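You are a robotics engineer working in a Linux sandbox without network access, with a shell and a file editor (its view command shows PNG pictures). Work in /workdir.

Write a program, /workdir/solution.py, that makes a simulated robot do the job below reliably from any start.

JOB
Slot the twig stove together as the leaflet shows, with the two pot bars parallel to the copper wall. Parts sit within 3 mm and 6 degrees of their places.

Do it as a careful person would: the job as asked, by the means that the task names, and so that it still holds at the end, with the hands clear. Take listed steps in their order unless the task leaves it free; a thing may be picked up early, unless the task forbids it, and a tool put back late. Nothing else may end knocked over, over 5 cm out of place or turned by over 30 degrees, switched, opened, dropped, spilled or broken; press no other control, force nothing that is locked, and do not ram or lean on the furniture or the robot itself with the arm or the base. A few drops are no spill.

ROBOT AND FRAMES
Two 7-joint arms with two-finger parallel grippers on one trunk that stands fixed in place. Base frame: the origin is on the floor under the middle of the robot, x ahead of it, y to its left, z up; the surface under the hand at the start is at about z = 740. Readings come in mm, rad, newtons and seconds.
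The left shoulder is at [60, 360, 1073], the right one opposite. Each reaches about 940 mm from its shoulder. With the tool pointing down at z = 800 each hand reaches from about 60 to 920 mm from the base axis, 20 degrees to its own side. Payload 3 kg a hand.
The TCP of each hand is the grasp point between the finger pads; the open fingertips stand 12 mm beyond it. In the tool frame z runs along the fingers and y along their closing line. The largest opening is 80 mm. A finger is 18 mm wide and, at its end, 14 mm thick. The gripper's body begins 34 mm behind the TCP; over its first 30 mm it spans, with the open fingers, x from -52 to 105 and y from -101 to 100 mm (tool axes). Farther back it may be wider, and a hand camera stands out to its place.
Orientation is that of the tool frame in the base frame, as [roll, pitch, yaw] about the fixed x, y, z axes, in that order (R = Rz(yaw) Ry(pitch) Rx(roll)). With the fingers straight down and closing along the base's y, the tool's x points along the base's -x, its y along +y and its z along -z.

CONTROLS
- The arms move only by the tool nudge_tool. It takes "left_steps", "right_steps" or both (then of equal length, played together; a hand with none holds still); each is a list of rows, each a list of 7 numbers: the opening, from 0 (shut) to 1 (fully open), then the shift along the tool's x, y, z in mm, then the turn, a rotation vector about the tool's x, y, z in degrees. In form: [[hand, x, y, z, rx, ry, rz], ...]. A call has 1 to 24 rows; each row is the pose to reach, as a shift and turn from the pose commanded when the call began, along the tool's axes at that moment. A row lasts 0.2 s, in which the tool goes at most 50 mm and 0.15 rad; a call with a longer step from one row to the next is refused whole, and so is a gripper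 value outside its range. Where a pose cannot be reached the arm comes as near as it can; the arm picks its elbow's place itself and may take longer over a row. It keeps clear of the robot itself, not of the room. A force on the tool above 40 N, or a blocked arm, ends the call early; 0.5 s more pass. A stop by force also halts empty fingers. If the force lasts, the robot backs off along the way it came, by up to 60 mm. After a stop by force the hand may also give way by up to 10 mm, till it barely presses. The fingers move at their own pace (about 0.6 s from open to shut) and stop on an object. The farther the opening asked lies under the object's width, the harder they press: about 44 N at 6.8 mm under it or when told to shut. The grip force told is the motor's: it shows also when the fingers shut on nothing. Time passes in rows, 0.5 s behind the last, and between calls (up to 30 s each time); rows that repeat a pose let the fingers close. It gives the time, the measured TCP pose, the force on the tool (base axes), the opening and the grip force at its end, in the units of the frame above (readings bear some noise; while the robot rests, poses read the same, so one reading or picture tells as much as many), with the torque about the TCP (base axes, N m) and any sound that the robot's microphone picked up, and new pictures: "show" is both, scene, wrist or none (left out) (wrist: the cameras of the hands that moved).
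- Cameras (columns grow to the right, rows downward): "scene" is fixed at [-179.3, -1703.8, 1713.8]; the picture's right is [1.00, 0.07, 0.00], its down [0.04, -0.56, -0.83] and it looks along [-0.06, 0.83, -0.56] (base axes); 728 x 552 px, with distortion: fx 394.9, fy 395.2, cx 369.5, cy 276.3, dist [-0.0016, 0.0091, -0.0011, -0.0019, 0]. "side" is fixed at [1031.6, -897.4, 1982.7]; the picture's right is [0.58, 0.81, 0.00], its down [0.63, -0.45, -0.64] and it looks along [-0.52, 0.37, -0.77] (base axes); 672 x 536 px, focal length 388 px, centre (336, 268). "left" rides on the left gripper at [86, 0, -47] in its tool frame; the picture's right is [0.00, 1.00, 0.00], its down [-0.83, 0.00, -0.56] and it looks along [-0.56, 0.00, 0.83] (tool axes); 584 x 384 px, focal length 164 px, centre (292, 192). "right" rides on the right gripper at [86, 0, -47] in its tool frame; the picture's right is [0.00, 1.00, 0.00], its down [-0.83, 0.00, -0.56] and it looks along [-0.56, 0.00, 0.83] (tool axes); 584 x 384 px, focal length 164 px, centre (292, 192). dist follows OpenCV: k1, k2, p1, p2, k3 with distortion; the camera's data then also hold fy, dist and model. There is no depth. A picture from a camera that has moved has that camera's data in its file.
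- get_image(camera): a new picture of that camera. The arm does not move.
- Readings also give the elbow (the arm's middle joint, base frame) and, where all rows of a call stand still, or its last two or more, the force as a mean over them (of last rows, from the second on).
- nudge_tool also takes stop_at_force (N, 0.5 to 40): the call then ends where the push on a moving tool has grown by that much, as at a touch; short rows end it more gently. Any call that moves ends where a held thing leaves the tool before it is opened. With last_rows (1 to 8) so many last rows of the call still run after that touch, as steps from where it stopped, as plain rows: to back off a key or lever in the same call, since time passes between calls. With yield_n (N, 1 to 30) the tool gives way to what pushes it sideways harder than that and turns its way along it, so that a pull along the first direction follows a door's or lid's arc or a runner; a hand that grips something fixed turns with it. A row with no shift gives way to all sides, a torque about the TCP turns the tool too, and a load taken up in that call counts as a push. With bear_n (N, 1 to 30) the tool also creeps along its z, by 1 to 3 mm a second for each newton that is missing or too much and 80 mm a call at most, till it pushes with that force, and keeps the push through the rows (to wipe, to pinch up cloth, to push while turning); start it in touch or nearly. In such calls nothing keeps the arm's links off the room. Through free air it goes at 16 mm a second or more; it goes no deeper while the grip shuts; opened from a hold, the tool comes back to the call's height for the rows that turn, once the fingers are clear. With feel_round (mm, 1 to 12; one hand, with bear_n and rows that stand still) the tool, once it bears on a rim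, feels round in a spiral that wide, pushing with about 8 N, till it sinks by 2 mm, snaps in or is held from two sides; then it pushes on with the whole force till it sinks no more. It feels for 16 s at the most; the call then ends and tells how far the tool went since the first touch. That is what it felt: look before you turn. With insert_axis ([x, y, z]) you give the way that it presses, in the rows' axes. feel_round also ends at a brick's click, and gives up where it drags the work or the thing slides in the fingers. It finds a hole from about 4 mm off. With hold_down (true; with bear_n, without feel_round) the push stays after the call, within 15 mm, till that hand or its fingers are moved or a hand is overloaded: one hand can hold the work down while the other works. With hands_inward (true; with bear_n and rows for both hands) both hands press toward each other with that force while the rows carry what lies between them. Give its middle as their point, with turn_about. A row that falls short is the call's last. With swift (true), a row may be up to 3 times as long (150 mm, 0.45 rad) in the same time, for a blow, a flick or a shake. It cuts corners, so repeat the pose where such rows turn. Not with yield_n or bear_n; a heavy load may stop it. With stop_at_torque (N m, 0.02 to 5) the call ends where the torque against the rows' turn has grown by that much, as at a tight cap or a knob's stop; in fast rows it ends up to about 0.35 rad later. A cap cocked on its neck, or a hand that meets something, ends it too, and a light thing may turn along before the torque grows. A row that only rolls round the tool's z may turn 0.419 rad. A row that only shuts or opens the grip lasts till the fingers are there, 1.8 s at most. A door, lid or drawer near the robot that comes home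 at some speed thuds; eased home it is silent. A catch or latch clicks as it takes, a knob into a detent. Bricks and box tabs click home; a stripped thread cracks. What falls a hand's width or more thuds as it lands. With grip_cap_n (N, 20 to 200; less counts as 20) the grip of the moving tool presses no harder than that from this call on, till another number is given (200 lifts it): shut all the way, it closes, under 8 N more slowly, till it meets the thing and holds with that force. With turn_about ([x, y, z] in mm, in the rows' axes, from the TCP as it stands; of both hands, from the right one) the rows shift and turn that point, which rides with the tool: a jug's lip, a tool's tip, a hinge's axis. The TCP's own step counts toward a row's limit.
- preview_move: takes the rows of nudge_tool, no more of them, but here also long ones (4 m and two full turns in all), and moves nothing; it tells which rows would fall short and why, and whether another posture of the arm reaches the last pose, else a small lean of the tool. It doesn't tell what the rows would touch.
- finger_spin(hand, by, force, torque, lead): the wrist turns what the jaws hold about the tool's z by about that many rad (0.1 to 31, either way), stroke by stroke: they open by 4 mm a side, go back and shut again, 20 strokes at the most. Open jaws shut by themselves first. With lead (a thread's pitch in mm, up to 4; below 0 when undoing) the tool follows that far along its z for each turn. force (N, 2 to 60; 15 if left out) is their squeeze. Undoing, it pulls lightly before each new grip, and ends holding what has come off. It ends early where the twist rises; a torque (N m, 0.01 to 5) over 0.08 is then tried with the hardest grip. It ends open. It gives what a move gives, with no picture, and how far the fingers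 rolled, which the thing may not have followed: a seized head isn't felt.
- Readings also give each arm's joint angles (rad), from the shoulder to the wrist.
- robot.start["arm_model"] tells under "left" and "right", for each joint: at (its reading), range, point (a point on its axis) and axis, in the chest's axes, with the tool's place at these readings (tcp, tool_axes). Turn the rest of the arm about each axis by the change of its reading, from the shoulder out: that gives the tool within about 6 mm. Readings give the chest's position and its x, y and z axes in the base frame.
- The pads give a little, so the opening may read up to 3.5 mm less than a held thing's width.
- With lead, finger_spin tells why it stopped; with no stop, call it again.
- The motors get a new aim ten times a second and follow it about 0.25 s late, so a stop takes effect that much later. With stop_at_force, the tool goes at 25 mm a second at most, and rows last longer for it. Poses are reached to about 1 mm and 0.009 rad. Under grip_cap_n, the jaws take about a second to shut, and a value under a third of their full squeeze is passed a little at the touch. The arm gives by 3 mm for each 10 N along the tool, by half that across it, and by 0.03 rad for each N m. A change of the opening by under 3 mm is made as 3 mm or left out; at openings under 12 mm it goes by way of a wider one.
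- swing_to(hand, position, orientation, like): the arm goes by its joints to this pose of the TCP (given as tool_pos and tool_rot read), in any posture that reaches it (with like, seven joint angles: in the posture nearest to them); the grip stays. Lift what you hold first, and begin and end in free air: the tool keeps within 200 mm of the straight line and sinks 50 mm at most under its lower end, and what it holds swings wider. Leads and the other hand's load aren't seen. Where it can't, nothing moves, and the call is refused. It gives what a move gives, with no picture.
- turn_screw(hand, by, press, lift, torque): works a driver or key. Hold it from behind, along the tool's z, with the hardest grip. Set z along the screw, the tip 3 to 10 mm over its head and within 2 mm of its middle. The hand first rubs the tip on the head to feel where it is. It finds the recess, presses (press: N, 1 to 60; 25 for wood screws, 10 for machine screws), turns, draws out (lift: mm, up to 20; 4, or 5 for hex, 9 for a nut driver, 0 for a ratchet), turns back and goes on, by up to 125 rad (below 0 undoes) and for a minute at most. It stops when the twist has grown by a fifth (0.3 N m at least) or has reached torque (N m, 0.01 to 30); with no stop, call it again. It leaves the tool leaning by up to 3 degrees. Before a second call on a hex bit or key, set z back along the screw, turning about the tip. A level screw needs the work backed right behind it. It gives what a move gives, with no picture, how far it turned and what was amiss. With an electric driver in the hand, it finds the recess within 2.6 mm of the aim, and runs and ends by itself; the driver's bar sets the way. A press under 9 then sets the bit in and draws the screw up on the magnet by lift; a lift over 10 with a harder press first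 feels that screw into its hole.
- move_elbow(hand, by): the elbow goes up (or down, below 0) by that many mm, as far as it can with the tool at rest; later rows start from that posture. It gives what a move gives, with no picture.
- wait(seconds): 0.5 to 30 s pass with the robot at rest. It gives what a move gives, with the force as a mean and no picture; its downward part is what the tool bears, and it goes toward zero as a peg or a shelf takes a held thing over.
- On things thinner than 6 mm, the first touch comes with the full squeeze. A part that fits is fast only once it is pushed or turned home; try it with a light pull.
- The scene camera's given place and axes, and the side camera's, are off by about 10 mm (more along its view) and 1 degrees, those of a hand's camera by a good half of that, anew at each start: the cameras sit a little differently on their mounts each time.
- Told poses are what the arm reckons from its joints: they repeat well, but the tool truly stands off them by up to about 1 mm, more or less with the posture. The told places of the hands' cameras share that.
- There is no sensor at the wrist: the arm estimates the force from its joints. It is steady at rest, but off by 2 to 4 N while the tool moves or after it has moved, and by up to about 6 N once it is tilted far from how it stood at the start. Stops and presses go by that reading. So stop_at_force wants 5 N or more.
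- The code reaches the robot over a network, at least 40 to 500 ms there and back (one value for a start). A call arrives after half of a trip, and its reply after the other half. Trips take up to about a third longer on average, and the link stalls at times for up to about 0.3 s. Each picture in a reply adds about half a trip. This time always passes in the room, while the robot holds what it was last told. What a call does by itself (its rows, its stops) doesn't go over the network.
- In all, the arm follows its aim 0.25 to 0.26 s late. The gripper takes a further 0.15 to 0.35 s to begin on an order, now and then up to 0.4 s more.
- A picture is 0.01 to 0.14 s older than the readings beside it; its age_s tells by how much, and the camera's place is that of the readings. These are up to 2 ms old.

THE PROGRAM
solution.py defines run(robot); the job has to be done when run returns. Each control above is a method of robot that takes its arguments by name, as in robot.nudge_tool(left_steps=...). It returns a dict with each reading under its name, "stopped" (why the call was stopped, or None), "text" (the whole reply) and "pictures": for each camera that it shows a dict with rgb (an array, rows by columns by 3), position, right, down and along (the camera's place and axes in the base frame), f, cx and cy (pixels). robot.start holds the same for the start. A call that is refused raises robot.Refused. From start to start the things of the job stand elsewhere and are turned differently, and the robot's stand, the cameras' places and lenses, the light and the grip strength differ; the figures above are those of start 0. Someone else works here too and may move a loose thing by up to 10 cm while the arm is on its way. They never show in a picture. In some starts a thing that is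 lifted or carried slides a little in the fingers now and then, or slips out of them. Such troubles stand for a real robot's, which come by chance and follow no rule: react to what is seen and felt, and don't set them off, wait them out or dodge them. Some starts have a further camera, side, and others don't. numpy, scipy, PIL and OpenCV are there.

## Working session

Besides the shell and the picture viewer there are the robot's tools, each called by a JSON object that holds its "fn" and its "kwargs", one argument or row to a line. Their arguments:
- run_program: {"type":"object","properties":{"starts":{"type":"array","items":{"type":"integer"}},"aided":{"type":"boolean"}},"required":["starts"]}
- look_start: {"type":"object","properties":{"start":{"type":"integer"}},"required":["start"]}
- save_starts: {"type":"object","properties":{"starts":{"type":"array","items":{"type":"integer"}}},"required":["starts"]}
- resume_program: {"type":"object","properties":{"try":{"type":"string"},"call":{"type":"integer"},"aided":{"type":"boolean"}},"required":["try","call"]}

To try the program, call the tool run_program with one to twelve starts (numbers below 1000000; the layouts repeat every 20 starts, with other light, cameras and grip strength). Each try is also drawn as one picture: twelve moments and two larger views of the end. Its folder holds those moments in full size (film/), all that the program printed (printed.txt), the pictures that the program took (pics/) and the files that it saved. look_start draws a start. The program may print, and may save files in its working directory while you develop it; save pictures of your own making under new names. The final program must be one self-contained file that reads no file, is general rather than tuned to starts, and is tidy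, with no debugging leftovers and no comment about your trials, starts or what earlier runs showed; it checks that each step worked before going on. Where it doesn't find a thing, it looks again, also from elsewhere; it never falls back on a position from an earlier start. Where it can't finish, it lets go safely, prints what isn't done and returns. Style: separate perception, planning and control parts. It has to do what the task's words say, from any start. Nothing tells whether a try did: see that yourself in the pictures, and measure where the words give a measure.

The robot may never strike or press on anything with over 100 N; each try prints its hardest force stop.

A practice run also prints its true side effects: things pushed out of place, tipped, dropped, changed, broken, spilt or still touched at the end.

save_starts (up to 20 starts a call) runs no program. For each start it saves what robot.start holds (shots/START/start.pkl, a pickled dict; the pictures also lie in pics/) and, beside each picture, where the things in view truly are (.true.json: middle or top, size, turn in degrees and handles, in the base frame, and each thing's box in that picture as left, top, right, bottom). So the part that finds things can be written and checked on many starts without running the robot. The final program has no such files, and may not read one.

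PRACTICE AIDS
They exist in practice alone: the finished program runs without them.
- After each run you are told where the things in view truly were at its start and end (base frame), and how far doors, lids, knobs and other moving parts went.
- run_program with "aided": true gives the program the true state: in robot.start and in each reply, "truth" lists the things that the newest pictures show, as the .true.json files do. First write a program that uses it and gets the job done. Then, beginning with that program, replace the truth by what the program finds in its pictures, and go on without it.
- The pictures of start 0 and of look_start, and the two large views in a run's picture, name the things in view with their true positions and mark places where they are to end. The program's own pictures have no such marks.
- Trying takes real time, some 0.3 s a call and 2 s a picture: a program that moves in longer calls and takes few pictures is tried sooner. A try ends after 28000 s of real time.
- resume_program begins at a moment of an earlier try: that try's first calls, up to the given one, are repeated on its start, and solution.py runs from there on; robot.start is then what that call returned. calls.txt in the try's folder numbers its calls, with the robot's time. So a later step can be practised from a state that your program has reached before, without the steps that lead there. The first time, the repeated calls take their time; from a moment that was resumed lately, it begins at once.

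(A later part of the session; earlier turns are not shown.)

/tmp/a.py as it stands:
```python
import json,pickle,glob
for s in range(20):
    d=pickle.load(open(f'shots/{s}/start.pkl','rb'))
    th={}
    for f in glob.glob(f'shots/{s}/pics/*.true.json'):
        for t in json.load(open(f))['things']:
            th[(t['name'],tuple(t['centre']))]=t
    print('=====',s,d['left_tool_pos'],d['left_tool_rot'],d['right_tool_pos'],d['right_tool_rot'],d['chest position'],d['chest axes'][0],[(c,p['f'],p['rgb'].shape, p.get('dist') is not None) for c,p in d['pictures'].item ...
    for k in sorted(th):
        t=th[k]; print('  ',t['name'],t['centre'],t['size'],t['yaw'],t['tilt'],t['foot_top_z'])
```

```bash
cd /workdir; python3 /tmp/a.py | tail -n +171
```

```text
   grooved corner post [634.0, -285.0, 805.0] [16.0, 16.0, 112.0] -90.0 0 [749.0, 861.0]
   grooved corner post [634.0, -225.0, 805.0] [16.0, 16.0, 112.0] -90.0 0 [749.0, 861.0]
   grooved corner post [634.0, -165.0, 805.0] [16.0, 16.0, 112.0] -90.0 0 [749.0, 861.0]
   grooved corner post [634.0, -105.0, 805.0] [16.0, 16.0, 112.0] -90.0 0 [749.0, 861.0]
   pot bar [779.0, -310.0, 761.0] [116.0, 4.0, 24.0] 0.0 0 [749.0, 773.0]
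   pot bar [779.0, -255.0, 761.0] [116.0, 4.0, 24.0] 0.0 0 [749.0, 773.0]
   square ash pan [754.0, 30.0, 765.0] [144.0, 144.0, 32.0] -90.0 0 [749.0, 781.0]
   vented stove wall [640.0, 310.0, 790.0] [99.0, 2.0, 81.0] -90.0 2 [749.0, 830.0]
   vented stove wall [705.0, 310.0, 790.0] [99.0, 2.0, 81.0] -90.0 2 [749.0, 830.0]
   vented stove wall [770.0, 310.0, 790.0] [99.0, 2.0, 81.0] -90.0 2 [749.0, 830.0]
===== 12 [566.7, 306.9, 1025.5] [3.141, 0.0, -3.14] [540.3, -133.4, 1081.9] [3.14, 0.0, 3.141] [-0.1, 0.1, 1072.9] [1.0, 0.0004, 0.0] [('scene', 486.3, (552, 728, 3), True), ('right', 163.9, (384, 584, 3), False), ('left', 163.9, (384, 584, 3), False), ('side', 370.4, (536, 672, 3), False)]
   black fire basket [610.0, 61.0, 766.0] [72.0, 72.0, 34.0] -122.0 0 [749.0, 783.0]
   black top frame [779.0, -95.0, 758.0] [128.0, 128.0, 19.0] -90.0 0 [749.0, 768.0]
   copper feed wall [834.0, 360.0, 790.0] [99.0, 2.0, 81.0] -90.0 0 [749.0, 830.0]
   grooved corner post [634.0, -235.0, 805.0] [16.0, 16.0, 112.0] -90.0 0 [749.0, 861.0]
   grooved corner post [634.0, -175.0, 805.0] [16.0, 16.0, 112.0] -90.0 0 [749.0, 861.0]
   grooved corner post [634.0, -115.0, 805.0] [16.0, 16.0, 112.0] -90.0 0 [749.0, 861.0]
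   grooved corner post [634.0, -55.0, 805.0] [16.0, 16.0, 112.0] -90.0 0 [749.0, 861.0]
   pot bar [779.0, -260.0, 761.0] [116.0, 4.0, 24.0] 0.0 0 [749.0, 773.0]
   pot bar [779.0, -205.0, 761.0] [116.0, 4.0, 24.0] 0.0 0 [749.0, 773.0]
   square ash pan [754.0, 80.0, 765.0] [144.0, 144.0, 32.0] -90.0 0 [749.0, 781.0]
   twig stove board [729.0, 80.0, 751.0] [760.0, 300.0, 23.0] -90.0 0 [740.0, 763.0]
   vented stove wall [640.0, 360.0, 790.0] [99.0, 2.0, 81.0] -90.0 2 [749.0, 830.0]
   vented stove wall [705.0, 360.0, 790.0] [99.0, 2.0, 81.0] -90.0 2 [749.0, 830.0]
   vented stove wall [770.0, 360.0, 790.0] [99.0, 2.0, 81.0] -90.0 2 [749.0, 830.0]
===== 13 [532.7, 264.7, 1076.7] [3.141, -0.001, 3.142] [502.7, -175.2, 1005.9] [-3.142, 0.0, -3.141] [0.2, 0.1, 1073.1] [1.0, 0.0, 0.0] [('scene', 463.5, (552, 728, 3), True), ('right', 163.9, (384, 584, 3), False), ('left', 163.9, (384, 584, 3), False), ('side', 369.3, (536, 672, 3), False)]
   black fire basket [678.0, 123.0, 766.0] [72.0, 72.0, 34.0] 123.0 0 [749.0, 783.0]
   black top frame [679.0, -195.0, 758.0] [128.0, 128.0, 19.0] -90.0 0 [749.0, 768.0]
   copper feed wall [734.0, 260.0, 790.0] [99.0, 2.0, 81.0] -90.0 0 [749.0, 830.0]
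   grooved corner post [534.0, -335.0, 805.0] [16.0, 16.0, 112.0] -90.0 0 [749.0, 861.0]
   grooved corner post [534.0, -275.0, 805.0] [16.0, 16.0, 112.0] -90.0 0 [749.0, 861.0]
   grooved corner post [534.0, -215.0, 805.0] [16.0, 16.0, 112.0] -90.0 0 [749.0, 861.0]
   grooved corner post [534.0, -155.0, 805.0] [16.0, 16.0, 112.0] -90.0 0 [749.0, 861.0]
   pot bar [679.0, -360.0, 761.0] [116.0, 4.0, 24.0] 0.0 0 [749.0, 773.0]
   pot bar [679.0, -305.0, 761.0] [116.0, 4.0, 24.0] 0.0 0 [749.0, 773.0]
   square ash pan [654.0, -20.0, 765.0] [144.0, 144.0, 32.0] -90.0 0 [749.0, 781.0]
   twig stove board [629.0, -20.0, 751.0] [760.0, 300.0, 23.0] -90.0 0 [740.0, 763.0]
   vented stove wall [540.0, 260.0, 790.0] [99.0, 2.0, 81.0] -90.0 2 [749.0, 830.0]
   vented stove wall [605.0, 260.0, 790.0] [99.0, 2.0, 81.0] -90.0 2 [749.0, 830.0]
   vented stove wall [670.0, 260.0, 790.0] [99.0, 2.0, 81.0] -90.0 2 [749.0, 830.0]
===== 14 [453.5, 314.9, 1041.9] [3.14, 0.002, 3.141] [615.4, -161.6, 1070.9] [-3.141, 0.002, -3.138] [-0.0, -0.0, 1073.1] [1.0, 0.0, 0.0] [('scene', 414.3, (552, 728, 3), True), ('right', 163.9, (384, 584, 3), False), ('left', 163.9, (384, 584, 3), False), ('side', 483.3, (536, 672, 3), False)]
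   black fire basket [600.0, 294.0, 766.0] [72.0, 72.0, 34.0] -45.0 0 [749.0, 783.0]
   black top frame [679.0, -45.0, 758.0] [128.0, 128.0, 19.0] -90.0 0 [749.0, 768.0]
   copper feed wall [734.0, 410.0, 790.0] [99.0, 2.0, 81.0] -90.0 0 [749.0, 830.0]
   grooved corner post [534.0, -185.0, 805.0] [16.0, 16.0, 112.0] -90.0 0 [749.0, 861.0]
   grooved corner post [534.0, -125.0, 805.0] [16.0, 16.0, 112.0] -90.0 0 [749.0, 861.0]
   grooved corner post [534.0, -65.0, 805.0] [16.0, 16.0, 112.0] -90.0 0 [749.0, 861.0]
   grooved corner post [534.0, -5.0, 805.0] [16.0, 16.0, 112.0] -90.0 0 [749.0, 861.0]
   pot bar [679.0, -210.0, 761.0] [116.0, 4.0, 24.0] 0.0 0 [749.0, 773.0]
   pot bar [679.0, -155.0, 761.0] [116.0, 4.0, 24.0] 0.0 0 [749.0, 773.0]
   square ash pan [654.0, 130.0, 765.0] [144.0, 144.0, 32.0] -90.0 0 [749.0, 781.0]
   twig stove board [629.0, 130.0, 751.0] [760.0, 300.0, 23.0] -90.0 0 [740.0, 763.0]
   vented stove wall [540.0, 410.0, 790.0] [99.0, 2.0, 81.0] -90.0 2 [749.0, 830.0]
   vented stove wall [605.0, 410.0, 790.0] [99.0, 2.0, 81.0] -90.0 2 [749.0, 830.0]
   vented stove wall [670.0, 410.0, 790.0] [99.0, 2.0, 81.0] -90.0 2 [749.0, 830.0]
===== 15 [548.3, 424.1, 1092.6] [-3.142, 0.0, 3.142] [480.1, -66.6, 994.8] [-3.141, 0.0, -3.14] [0.1, -0.0, 1073.1] [1.0, 0.0004, 0.0] [('scene', 395.0, (552, 728, 3), True), ('right', 163.9, (384, 584, 3), False), ('left', 163.9, (384, 584, 3), False), ('side', 398.4, (536, 672, 3), False)]
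   black fire basket [423.0, 120.0, 765.0] [72.0, 72.0, 34.0] -18.0 14 [737.0, 793.0]
   black top frame [592.0, -60.0, 758.0] [128.0, 128.0, 19.0] -79.0 0 [749.0, 768.0]
   copper feed wall [684.0, 410.0, 790.0] [99.0, 2.0, 81.0] -90.0 0 [749.0, 830.0]
   grooved corner post [484.0, -185.0, 805.0] [16.0, 16.0, 112.0] -90.0 0 [749.0, 861.0]
   grooved corner post [484.0, -125.0, 805.0] [16.0, 16.0, 112.0] -90.0 0 [749.0, 861.0]
   grooved corner post [484.0, -65.0, 805.0] [16.0, 16.0, 112.0] -90.0 0 [749.0, 861.0]
   grooved corner post [484.0, -5.0, 805.0] [16.0, 16.0, 112.0] -90.0 0 [749.0, 861.0]
   pot bar [629.0, -210.0, 761.0] [116.0, 4.0, 24.0] 0.0 0 [749.0, 773.0]
   pot bar [629.0, -155.0, 761.0] [116.0, 4.0, 24.0] 0.0 0 [749.0, 773.0]
   square ash pan [604.0, 130.0, 765.0] [144.0, 144.0, 32.0] -90.0 0 [749.0, 781.0]
   twig stove board [579.0, 130.0, 751.0] [760.0, 300.0, 23.0] -90.0 0 [740.0, 763.0]
   vented stove wall [490.0, 410.0, 790.0] [99.0, 2.0, 81.0] -90.0 2 [749.0, 830.0]
   vented stove wall [555.0, 410.0, 790.0] [99.0, 2.0, 81.0] -90.0 2 [749.0, 830.0]
   vented stove wall [620.0, 410.0, 790.0] [99.0, 2.0, 81.0] -90.0 2 [749.0, 830.0]
===== 16 [512.7, 210.2, 1076.4] [3.141, 0.0, -3.141] [659.5, -184.2, 994.8] [3.14, -0.004, 3.141] [0.0, 0.0, 1073.2] [1.0, 0.0, 0.0] [('scene', 733.8, (552, 728, 3), True), ('right', 163.9, (384, 584, 3), False), ('left', 163.9, (384, 584, 3), False), ('side', 379.2, (536, 672, 3), False)]
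   black fire basket [617.0, 136.0, 766.0] [72.0, 72.0, 34.0] -86.0 0 [749.0, 783.0]
   black top frame [779.0, -145.0, 758.0] [128.0, 128.0, 19.0] -90.0 0 [749.0, 768.0]
   copper feed wall [834.0, 310.0, 790.0] [99.0, 2.0, 81.0] -90.0 0 [749.0, 830.0]
   grooved corner post [634.0, -285.0, 805.0] [16.0, 16.0, 112.0] -90.0 0 [749.0, 861.0]
   grooved corner post [634.0, -225.0, 805.0] [16.0, 16.0, 112.0] -90.0 0 [749.0, 861.0]
   grooved corner post [634.0, -165.0, 805.0] [16.0, 16.0, 112.0] -90.0 0 [749.0, 861.0]
   grooved corner post [634.0, -105.0, 805.0] [16.0, 16.0, 112.0] -90.0 0 [749.0, 861.0]
   pot bar [779.0, -310.0, 761.0] [116.0, 4.0, 24.0] 0.0 0 [749.0, 773.0]
   pot bar [779.0, -255.0, 761.0] [116.0, 4.0, 24.0] 0.0 0 [749.0, 773.0]
   square ash pan [754.0, 30.0, 765.0] [144.0, 144.0, 32.0] -90.0 0 [749.0, 781.0]
   twig stove board [729.0, 30.0, 751.0] [760.0, 300.0, 23.0] -90.0 0 [740.0, 763.0]
   twig stove leaflet [1026.0, 7.0, 873.0] [420.0, 193.0, 265.0] -91.0 0 [740.0, 1005.0]
   vented stove wall [640.0, 310.0, 790.0] [99.0, 2.0, 81.0] -90.0 2 [749.0, 830.0]
   vented stove wall [705.0, 310.0, 790.0] [99.0, 2.0, 81.0] -90.0 2 [749.0, 830.0]
   vented stove wall [770.0, 310.0, 790.0] [99.0, 2.0, 81.0] -90.0 2 [749.0, 830.0]
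===== 17 [538.2, 350.5, 1076.5] [-3.141, 0.0, 3.141] [486.6, -187.9, 1013.9] [-3.141, 0.0, -3.141] [-0.1, -0.0, 1073.1] [1.0, 0.0, 0.0] [('scene', 424.4, (552, 728, 3), True), ('right', 163.9, (384, 584, 3), False), ('left', 163.9, (384, 584, 3), False), ('side', 451.6, (536, 672, 3), False)]
   black fire basket [574.0, 118.0, 765.0] [72.0, 72.0, 34.0] -90.0 15 [739.0, 791.0]
   black top frame [770.0, -96.0, 758.0] [128.0, 128.0, 19.0] -64.0 0 [749.0, 768.0]
   copper feed wall [834.0, 360.0, 790.0] [99.0, 2.0, 81.0] -90.0 0 [749.0, 830.0]
   grooved corner post [634.0, -235.0, 805.0] [16.0, 16.0, 112.0] -90.0 0 [749.0, 861.0]
   grooved corner post [634.0, -175.0, 805.0] [16.0, 16.0, 112.0] -90.0 0 [749.0, 861.0]
   grooved corner post [634.0, -115.0, 805.0] [16.0, 16.0, 112.0] -90.0 0 [749.0, 861.0]
   grooved corner post [634.0, -55.0, 805.0] [16.0, 16.0, 112.0] -90.0 0 [749.0, 861.0]
   pot bar [779.0, -260.0, 761.0] [116.0, 4.0, 24.0] 0.0 0 [749.0, 773.0]
   pot bar [779.0, -205.0, 761.0] [116.0, 4.0, 24.0] 0.0 0 [749.0, 773.0]
   vented stove wall [640.0, 360.0, 790.0] [99.0, 2.0, 81.0] -90.0 2 [749.0, 830.0]
   vented stove wall [705.0, 360.0, 790.0] [99.0, 2.0, 81.0] -90.0 2 [749.0, 830.0]
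   vented stove wall [770.0, 360.0, 790.0] [99.0, 2.0, 81.0] -90.0 2 [749.0, 830.0]
===== 18 [553.8, 104.7, 1081.4] [-3.141, 0.0, 3.141] [521.9, -261.4, 1096.6] [3.142, 0.002, -3.14] [0.0, -0.1, 1072.9] [1.0, 0.0004, 0.0] [('scene', 440.3, (552, 728, 3), True), ('right', 163.9, (384, 584, 3), False), ('left', 163.9, (384, 584, 3), False), ('side', 386.1, (536, 672, 3), False)]
   black fire basket [590.0, -118.0, 766.0] [72.0, 72.0, 34.0] 85.0 0 [749.0, 783.0]
   black top frame [807.0, -259.0, 758.0] [128.0, 128.0, 19.0] -88.0 0 [749.0, 768.0]
   copper feed wall [834.0, 210.0, 790.0] [99.0, 2.0, 81.0] -90.0 0 [749.0, 830.0]
   grooved corner post [634.0, -385.0, 805.0] [16.0, 16.0, 112.0] -90.0 0 [749.0, 861.0]
   grooved corner post [634.0, -325.0, 805.0] [16.0, 16.0, 112.0] -90.0 0 [749.0, 861.0]
   grooved corner post [634.0, -265.0, 805.0] [16.0, 16.0, 112.0] -90.0 0 [749.0, 861.0]
   grooved corner post [634.0, -205.0, 805.0] [16.0, 16.0, 112.0] -90.0 0 [749.0, 861.0]
   pot bar [779.0, -410.0, 761.0] [116.0, 4.0, 24.0] 0.0 0 [749.0, 773.0]
   pot bar [779.0, -355.0, 761.0] [116.0, 4.0, 24.0] 0.0 0 [749.0, 773.0]
   square ash pan [754.0, -70.0, 765.0] [144.0, 144.0, 32.0] -90.0 0 [749.0, 781.0]
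   twig stove board [729.0, -70.0, 751.0] [760.0, 300.0, 23.0] -90.0 0 [740.0, 763.0]
   vented stove wall [640.0, 210.0, 790.0] [99.0, 2.0, 81.0] -90.0 2 [749.0, 830.0]
   vented stove wall [705.0, 210.0, 790.0] [99.0, 2.0, 81.0] -90.0 2 [749.0, 830.0]
   vented stove wall [770.0, 210.0, 790.0] [99.0, 2.0, 81.0] -90.0 2 [749.0, 830.0]
===== 19 [523.5, 161.6, 1063.3] [3.141, 0.0, 3.142] [435.6, -308.9, 1094.2] [3.141, -0.002, -3.142] [0.0, 0.1, 1073.1] [1.0, 0.0004, 0.0] [('scene', 446.4, (552, 728, 3), True), ('right', 163.9, (384, 584, 3), False), ('left', 163.9, (384, 584, 3), False), ('side', 368.9, (536, 672, 3), False)]
   black fire basket [503.0, -26.0, 766.0] [72.0, 72.0, 34.0] 39.0 0 [749.0, 783.0]
   black top frame [678.0, -236.0, 758.0] [128.0, 128.0, 19.0] -105.0 0 [749.0, 768.0]
   copper feed wall [734.0, 210.0, 790.0] [99.0, 2.0, 81.0] -90.0 0 [749.0, 830.0]
   grooved corner post [534.0, -385.0, 805.0] [16.0, 16.0, 112.0] -90.0 0 [749.0, 861.0]
   grooved corner post [534.0, -325.0, 805.0] [16.0, 16.0, 112.0] -90.0 0 [749.0, 861.0]
   grooved corner post [534.0, -265.0, 805.0] [16.0, 16.0, 112.0] -90.0 0 [749.0, 861.0]
   grooved corner post [534.0, -205.0, 805.0] [16.0, 16.0, 112.0] -90.0 0 [749.0, 861.0]
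   pot bar [679.0, -410.0, 761.0] [116.0, 4.0, 24.0] 0.0 0 [749.0, 773.0]
   pot bar [679.0, -355.0, 761.0] [116.0, 4.0, 24.0] 0.0 0 [749.0, 773.0]
   square ash pan [654.0, -70.0, 765.0] [144.0, 144.0, 32.0] -90.0 0 [749.0, 781.0]
   twig stove board [629.0, -70.0, 751.0] [760.0, 300.0, 23.0] -90.0 0 [740.0, 763.0]
   vented stove wall [540.0, 210.0, 790.0] [99.0, 2.0, 81.0] -90.0 2 [749.0, 830.0]
   vented stove wall [605.0, 210.0, 790.0] [99.0, 2.0, 81.0] -90.0 2 [749.0, 830.0]
   vented stove wall [670.0, 210.0, 790.0] [99.0, 2.0, 81.0] -90.0 2 [749.0, 830.0]
```

```bash
cd /workdir; mkdir -p tmp; python3 -c "
import cv2
for c in ['left','right']:
    im=cv2.imread(f'shots/0/pics/000_{c}.png')
    cv2.imwrite(f'tmp/s0_{c}.png',cv2.resize(im,None,fx=3,fy=3,interpolation=cv2.INTER_CUBIC))
"
```

```text
(no output)
```

View /workdir/tmp/s0_right.png

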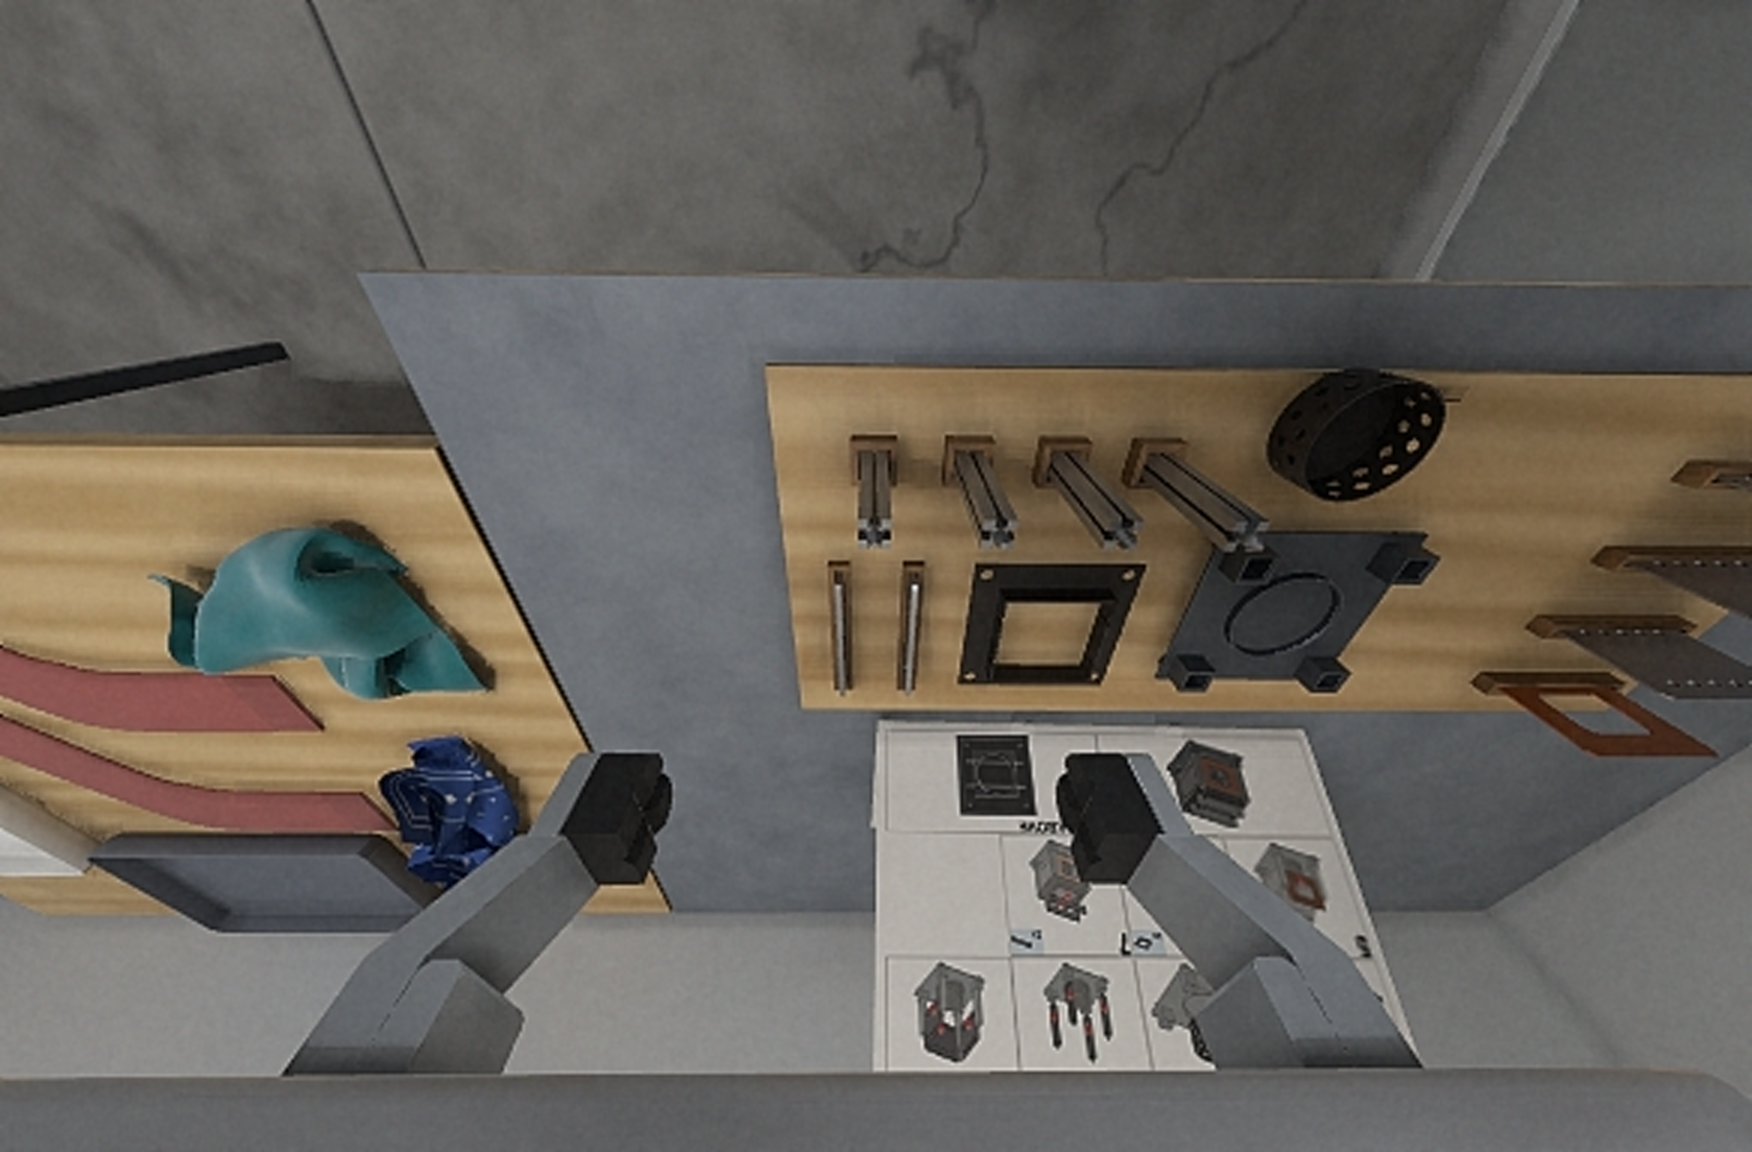

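View /workdir/shots/3/pics/000_side.png

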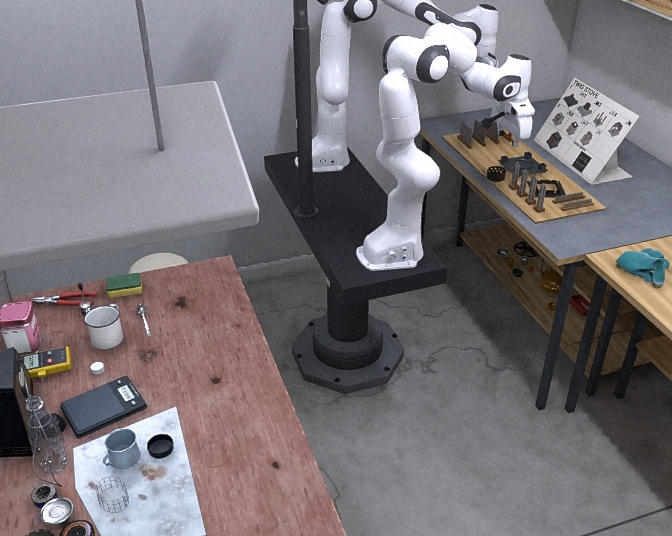

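```bash
cd /workdir; mkdir -p dev; cat > dev/base.py <<'E'
import numpy as np, pickle, os, sys
from scipy.spatial.transform import Rotation as Rot
DOWN=np.diag([-1.,1.,-1.])
def Rz(a): return Rot.from_euler('z',a,degrees=True).as_matrix()
def Ry(a): return Rot.from_euler('y',a,degrees=True).as_matrix()
def Rx(a): return Rot.from_euler('x',a,degrees=True).as_matrix()
CAM=np.array([86.,0,-47.])
class Arm:
    def __init__(s,robot,side):
        s.r=robot; s.side=side; s.last=robot.start; s.sync(); s.open=s.last[side+'_width']/80
        s.open=min(1,s.open)
    def meas(s):
        return np.array(s.last[s.side+'_tool_pos'],float),Rot.from_euler('xyz',s.last[s.side+'_tool_rot']).as_matrix()
    def sync(s): s.p,s.R=s.meas()
    def move(s,p,R=None,op=None,step=40,hold=1,**kw):
        p=np.array(p,float); R=s.R if R is None else R
        if op is not None: s.open=op
        d=s.R.T@(p-s.p); rv=Rot.from_matrix(s.R.T@R).as_rotvec()
        n=max(1,int(np.ceil(max(np.linalg.norm(d)/step,np.linalg.norm(rv)/0.14))))
        if n+hold>24:
            s.move(s.p+(p-s.p)/2,s.R@Rot.from_rotvec(rv/2).as_matrix(),step=step,hold=0,**kw)
            return s.move(p,R,step=step,hold=hold,**kw)
        rows=[[s.open,*(d*k/n),*np.degrees(rv*k/n)] for k in list(range(1,n+1))+[n]*hold]
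        rows=[[float(v) for v in r] for r in rows]
        s.last=s.r.nudge_tool(**{s.side+'_steps':rows},**kw)
        if s.last['stopped']:
            print('STOP',s.last['stopped']); s.sync()
        else: s.p,s.R=p,R
        return s.last
    def cam_to(s,c,R): return s.move(np.array(c)-R@CAM,R)
    def pic(s,name,cam=None):
        r=s.r.get_image(camera=cam or s.side)
        pickle.dump(r,open(name+'.pkl','wb'))
        return r
E
cat dev/base.py > solution.py; cat >> solution.py <<'E'
def run(robot):
    print(os.getcwd(), os.listdir('.'), sys.version, os.cpu_count())
    print([a for a in dir(robot) if not a.startswith('_')])
    R=Arm(robot,'right'); L=Arm(robot,'left')
    L.move([500,400,1100],DOWN)
    c=np.array([914,-75,873.])
    n=np.array([-0.87,0,0.5]); u=np.array([0.5,0,0.87])
    T=Ry(-42)@DOWN
    r=R.cam_to(c+n*260+u*20,T); print(r['text']); r=R.pic('leaf_all'); print(r['text'], r.keys())
    i=0
    for h,ys in ((90,(-130,0,130)),(10,(130,0,-130)),(-50,(-100,80))):
        for y in ys:
            TT=T if h>0 else Ry(-20)@DOWN
            R.cam_to(c+n*135+u*(h if h>0 else h+15)+[0,y,0],TT); R.pic(f'leaf_{i}'); i+=1
            print(R.p,R.meas()[0])
    R.move([600,-200,1050],DOWN)
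E
```

```text
(no output)
```

{"fn": "run_program", "kwargs": {
  "starts": [6],
  "aided": true
}}

```text
start 6: the program ran to its end; ended at 23 s after 20 calls; force stops 0; side effects: none; picture: runs/002_start6/film.png
truly, at the start (base frame, mm): black fire basket middle [628.0, 181.0, 766.0], turned -102.0 degrees; grooved corner post middle [534.0, -105.0, 805.0], turned -90.0 degrees; grooved corner post middle [534.0, -165.0, 805.0], turned -90.0 degrees; grooved corner post middle [534.0, -225.0, 805.0], turned -90.0 degrees; grooved corner post middle [534.0, -285.0, 805.0], turned -90.0 degrees; vented stove wall middle [540.0, 310.0, 790.0], turned -90.0 degrees; vented stove wall middle [605.0, 310.0, 790.0], turned -90.0 degrees; vented stove wall middle [670.0, 310.0, 790.0], turned -90.0 degrees; copper feed wall middle [734.0, 310.0, 790.0], turned -90.0 degrees; black top frame middle [667.0, -139.0, 758.0], turned -81.0 degrees; pot bar middle [679.0, -255.0, 761.0], turned 0.0 degrees; pot bar middle [679.0, -310.0, 761.0], turned 0.0 degrees; square ash pan middle [654.0, 30.0, 765.0], turned -90.0 degrees; twig stove board middle [629.0, 30.0, 751.0], turned -90.0 degrees; twig stove leaflet middle [914.0, -75.0, 873.0], turned -87.0 degrees
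truly, at the end (base frame, mm): black fire basket middle [628.0, 181.0, 766.0], turned -102.0 degrees; grooved corner post middle [534.0, -105.0, 805.0], turned -90.0 degrees; grooved corner post middle [534.0, -165.0, 805.0], turned -90.0 degrees; grooved corner post middle [534.0, -225.0, 805.0], turned -90.0 degrees; grooved corner post middle [534.0, -285.0, 805.0], turned -90.0 degrees; vented stove wall middle [540.0, 310.0, 790.0], turned -90.0 degrees; vented stove wall middle [605.0, 310.0, 790.0], turned -90.0 degrees; vented stove wall middle [670.0, 310.0, 790.0], turned -90.0 degrees; copper feed wall middle [734.0, 310.0, 790.0], turned -90.0 degrees; black top frame middle [667.0, -139.0, 758.0], turned -81.0 degrees; pot bar middle [679.0, -255.0, 761.0], turned 0.0 degrees; pot bar middle [679.0, -310.0, 761.0], turned 0.0 degrees
/workdir/runs/002_start6 ['.link', 'solution.py', 'printed.txt', 'pics'] 3.13.15 (main, Aug  5 2026, 12:25:43) [GCC 15.3.0] 2
['Refused', 'start']
time_s: 4.1
left_tool_pos: [499.9, 400.0, 1099.8]
left_tool_rot: [-3.141, -0.002, 3.14]
left_contact_force: [-0.3, -0.1, -0.2]
left_moment: [0.01, -0.08, -0.23]
left_width: 80.0
left_gripper_force: 0.0
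left_joint angles: [-0.03, -0.342, -0.056, 2.358, -0.021, 1.126, -0.075]
left_elbow: [32.0, 364.0, 1398.0]
right_tool_pos: [793.5, -75.5, 1043.4]
right_tool_rot: [-3.138, 0.726, -3.138]
right_contact_force: [0.2, -2.0, 3.6]
right_moment: [0.21, 0.19, 0.18]
right_width: 80.0
right_gripper_force: 0.1
right_joint angles: [0.469, 0.527, -0.12, 1.635, -0.588, 0.353, 0.873]
right_elbow: [270.0, -264.8, 1305.0]
right joints allow a turn about the tool's z of: [2.094, -4.712]
chest position: [0.2, -0.0, 1073.0]
chest axes: [[1.0, 0.0001, 0.0], [-0.0001, 1.0, 0.0], [0.0, 0.0, 1.0]]
taken dict_keys(['stopped', 'text', 'taken', 'truth', 'pictures'])
[ 936.90959349 -205.         1041.41742535] [ 936.4 -205.8 1041.4]
[ 936.90959349  -75.         1041.41742535] [ 935.9  -93.3 1041.1]
[ 936.90959349   55.         1041.41742535] [ 934.8  -90.7 1040.6]
[896.90959349  55.         971.81742535] [895.  -90.6 971.9]
[896.90959349 -75.         971.81742535] [ 895.3 -220.5  971.6]
[ 896.90959349 -205.          971.81742535] [ 895.  -351.2  970.9]
[ 875.93851212 -175.          895.29817915] [ 873.6 -320.2  894.8]
[875.93851212   5.         895.29817915] [ 873.7 -140.5  894.5]
```

```bash
cd /workdir; ls runs/002_start6 runs/002_start6/*/; cat runs/002_start6/calls.txt | cut -c1-200; python3 -c "
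import cv2,pickle,numpy as np
def L(n):
    p=pickle.load(open(f'runs/002_start6/{n}.pkl','rb'))['pictures']['right']
    return cv2.resize(p['rgb'][::-1,::-1,::-1].copy(),None,fx=3,fy=3,interpolation=cv2.INTER_CUBIC)
for n in ['leaf_all']+[f'leaf_{i}' for i in range(8)]:
    cv2.imwrite(f'tmp/{n}.png',L(n))
"
```

```text
runs/002_start6:
calls.txt
film
film.png
leaf_0.pkl
leaf_1.pkl
leaf_2.pkl
leaf_3.pkl
leaf_4.pkl
leaf_5.pkl
leaf_6.pkl
leaf_7.pkl
leaf_all.pkl
pics
printed.txt
solution.py

runs/002_start6/film/:
00_0s.png
01_0s.png
02_6s.png
03_6s.png
04_12s.png
05_12s.png
06_18s.png
07_18s.png
08_23s.png
09_23s.png
10_23s.png
11_23s.png

runs/002_start6/pics/:
000_left.json
000_left.png
000_right.json
000_right.png
000_scene.json
000_scene.png
000_side.json
000_side.png
003_right.json
003_right.png
006_right.json
006_right.png
008_right.json
008_right.png
010_right.json
010_right.png
013_right.json
013_right.png
015_right.json
015_right.png
017_right.json
017_right.png
020_right.json
020_right.png
022_right.json
022_right.png
1 2.0 s nudge_tool
2 4.1 s nudge_tool
3 4.3 s get_image
4 6.4 s nudge_tool
5 6.6 s get_image
6 8.4 s nudge_tool
7 8.6 s get_image
8 9.7 s nudge_tool
9 9.8 s get_image
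10 11.7 s nudge_tool
11 11.9 s get_image
12 13.8 s nudge_tool
13 14.0 s get_image
14 15.8 s nudge_tool
15 16.0 s get_image
16 17.6 s nudge_tool
17 17.8 s get_image
18 19.8 s nudge_tool
19 19.9 s get_image
20 22.9 s nudge_tool
```

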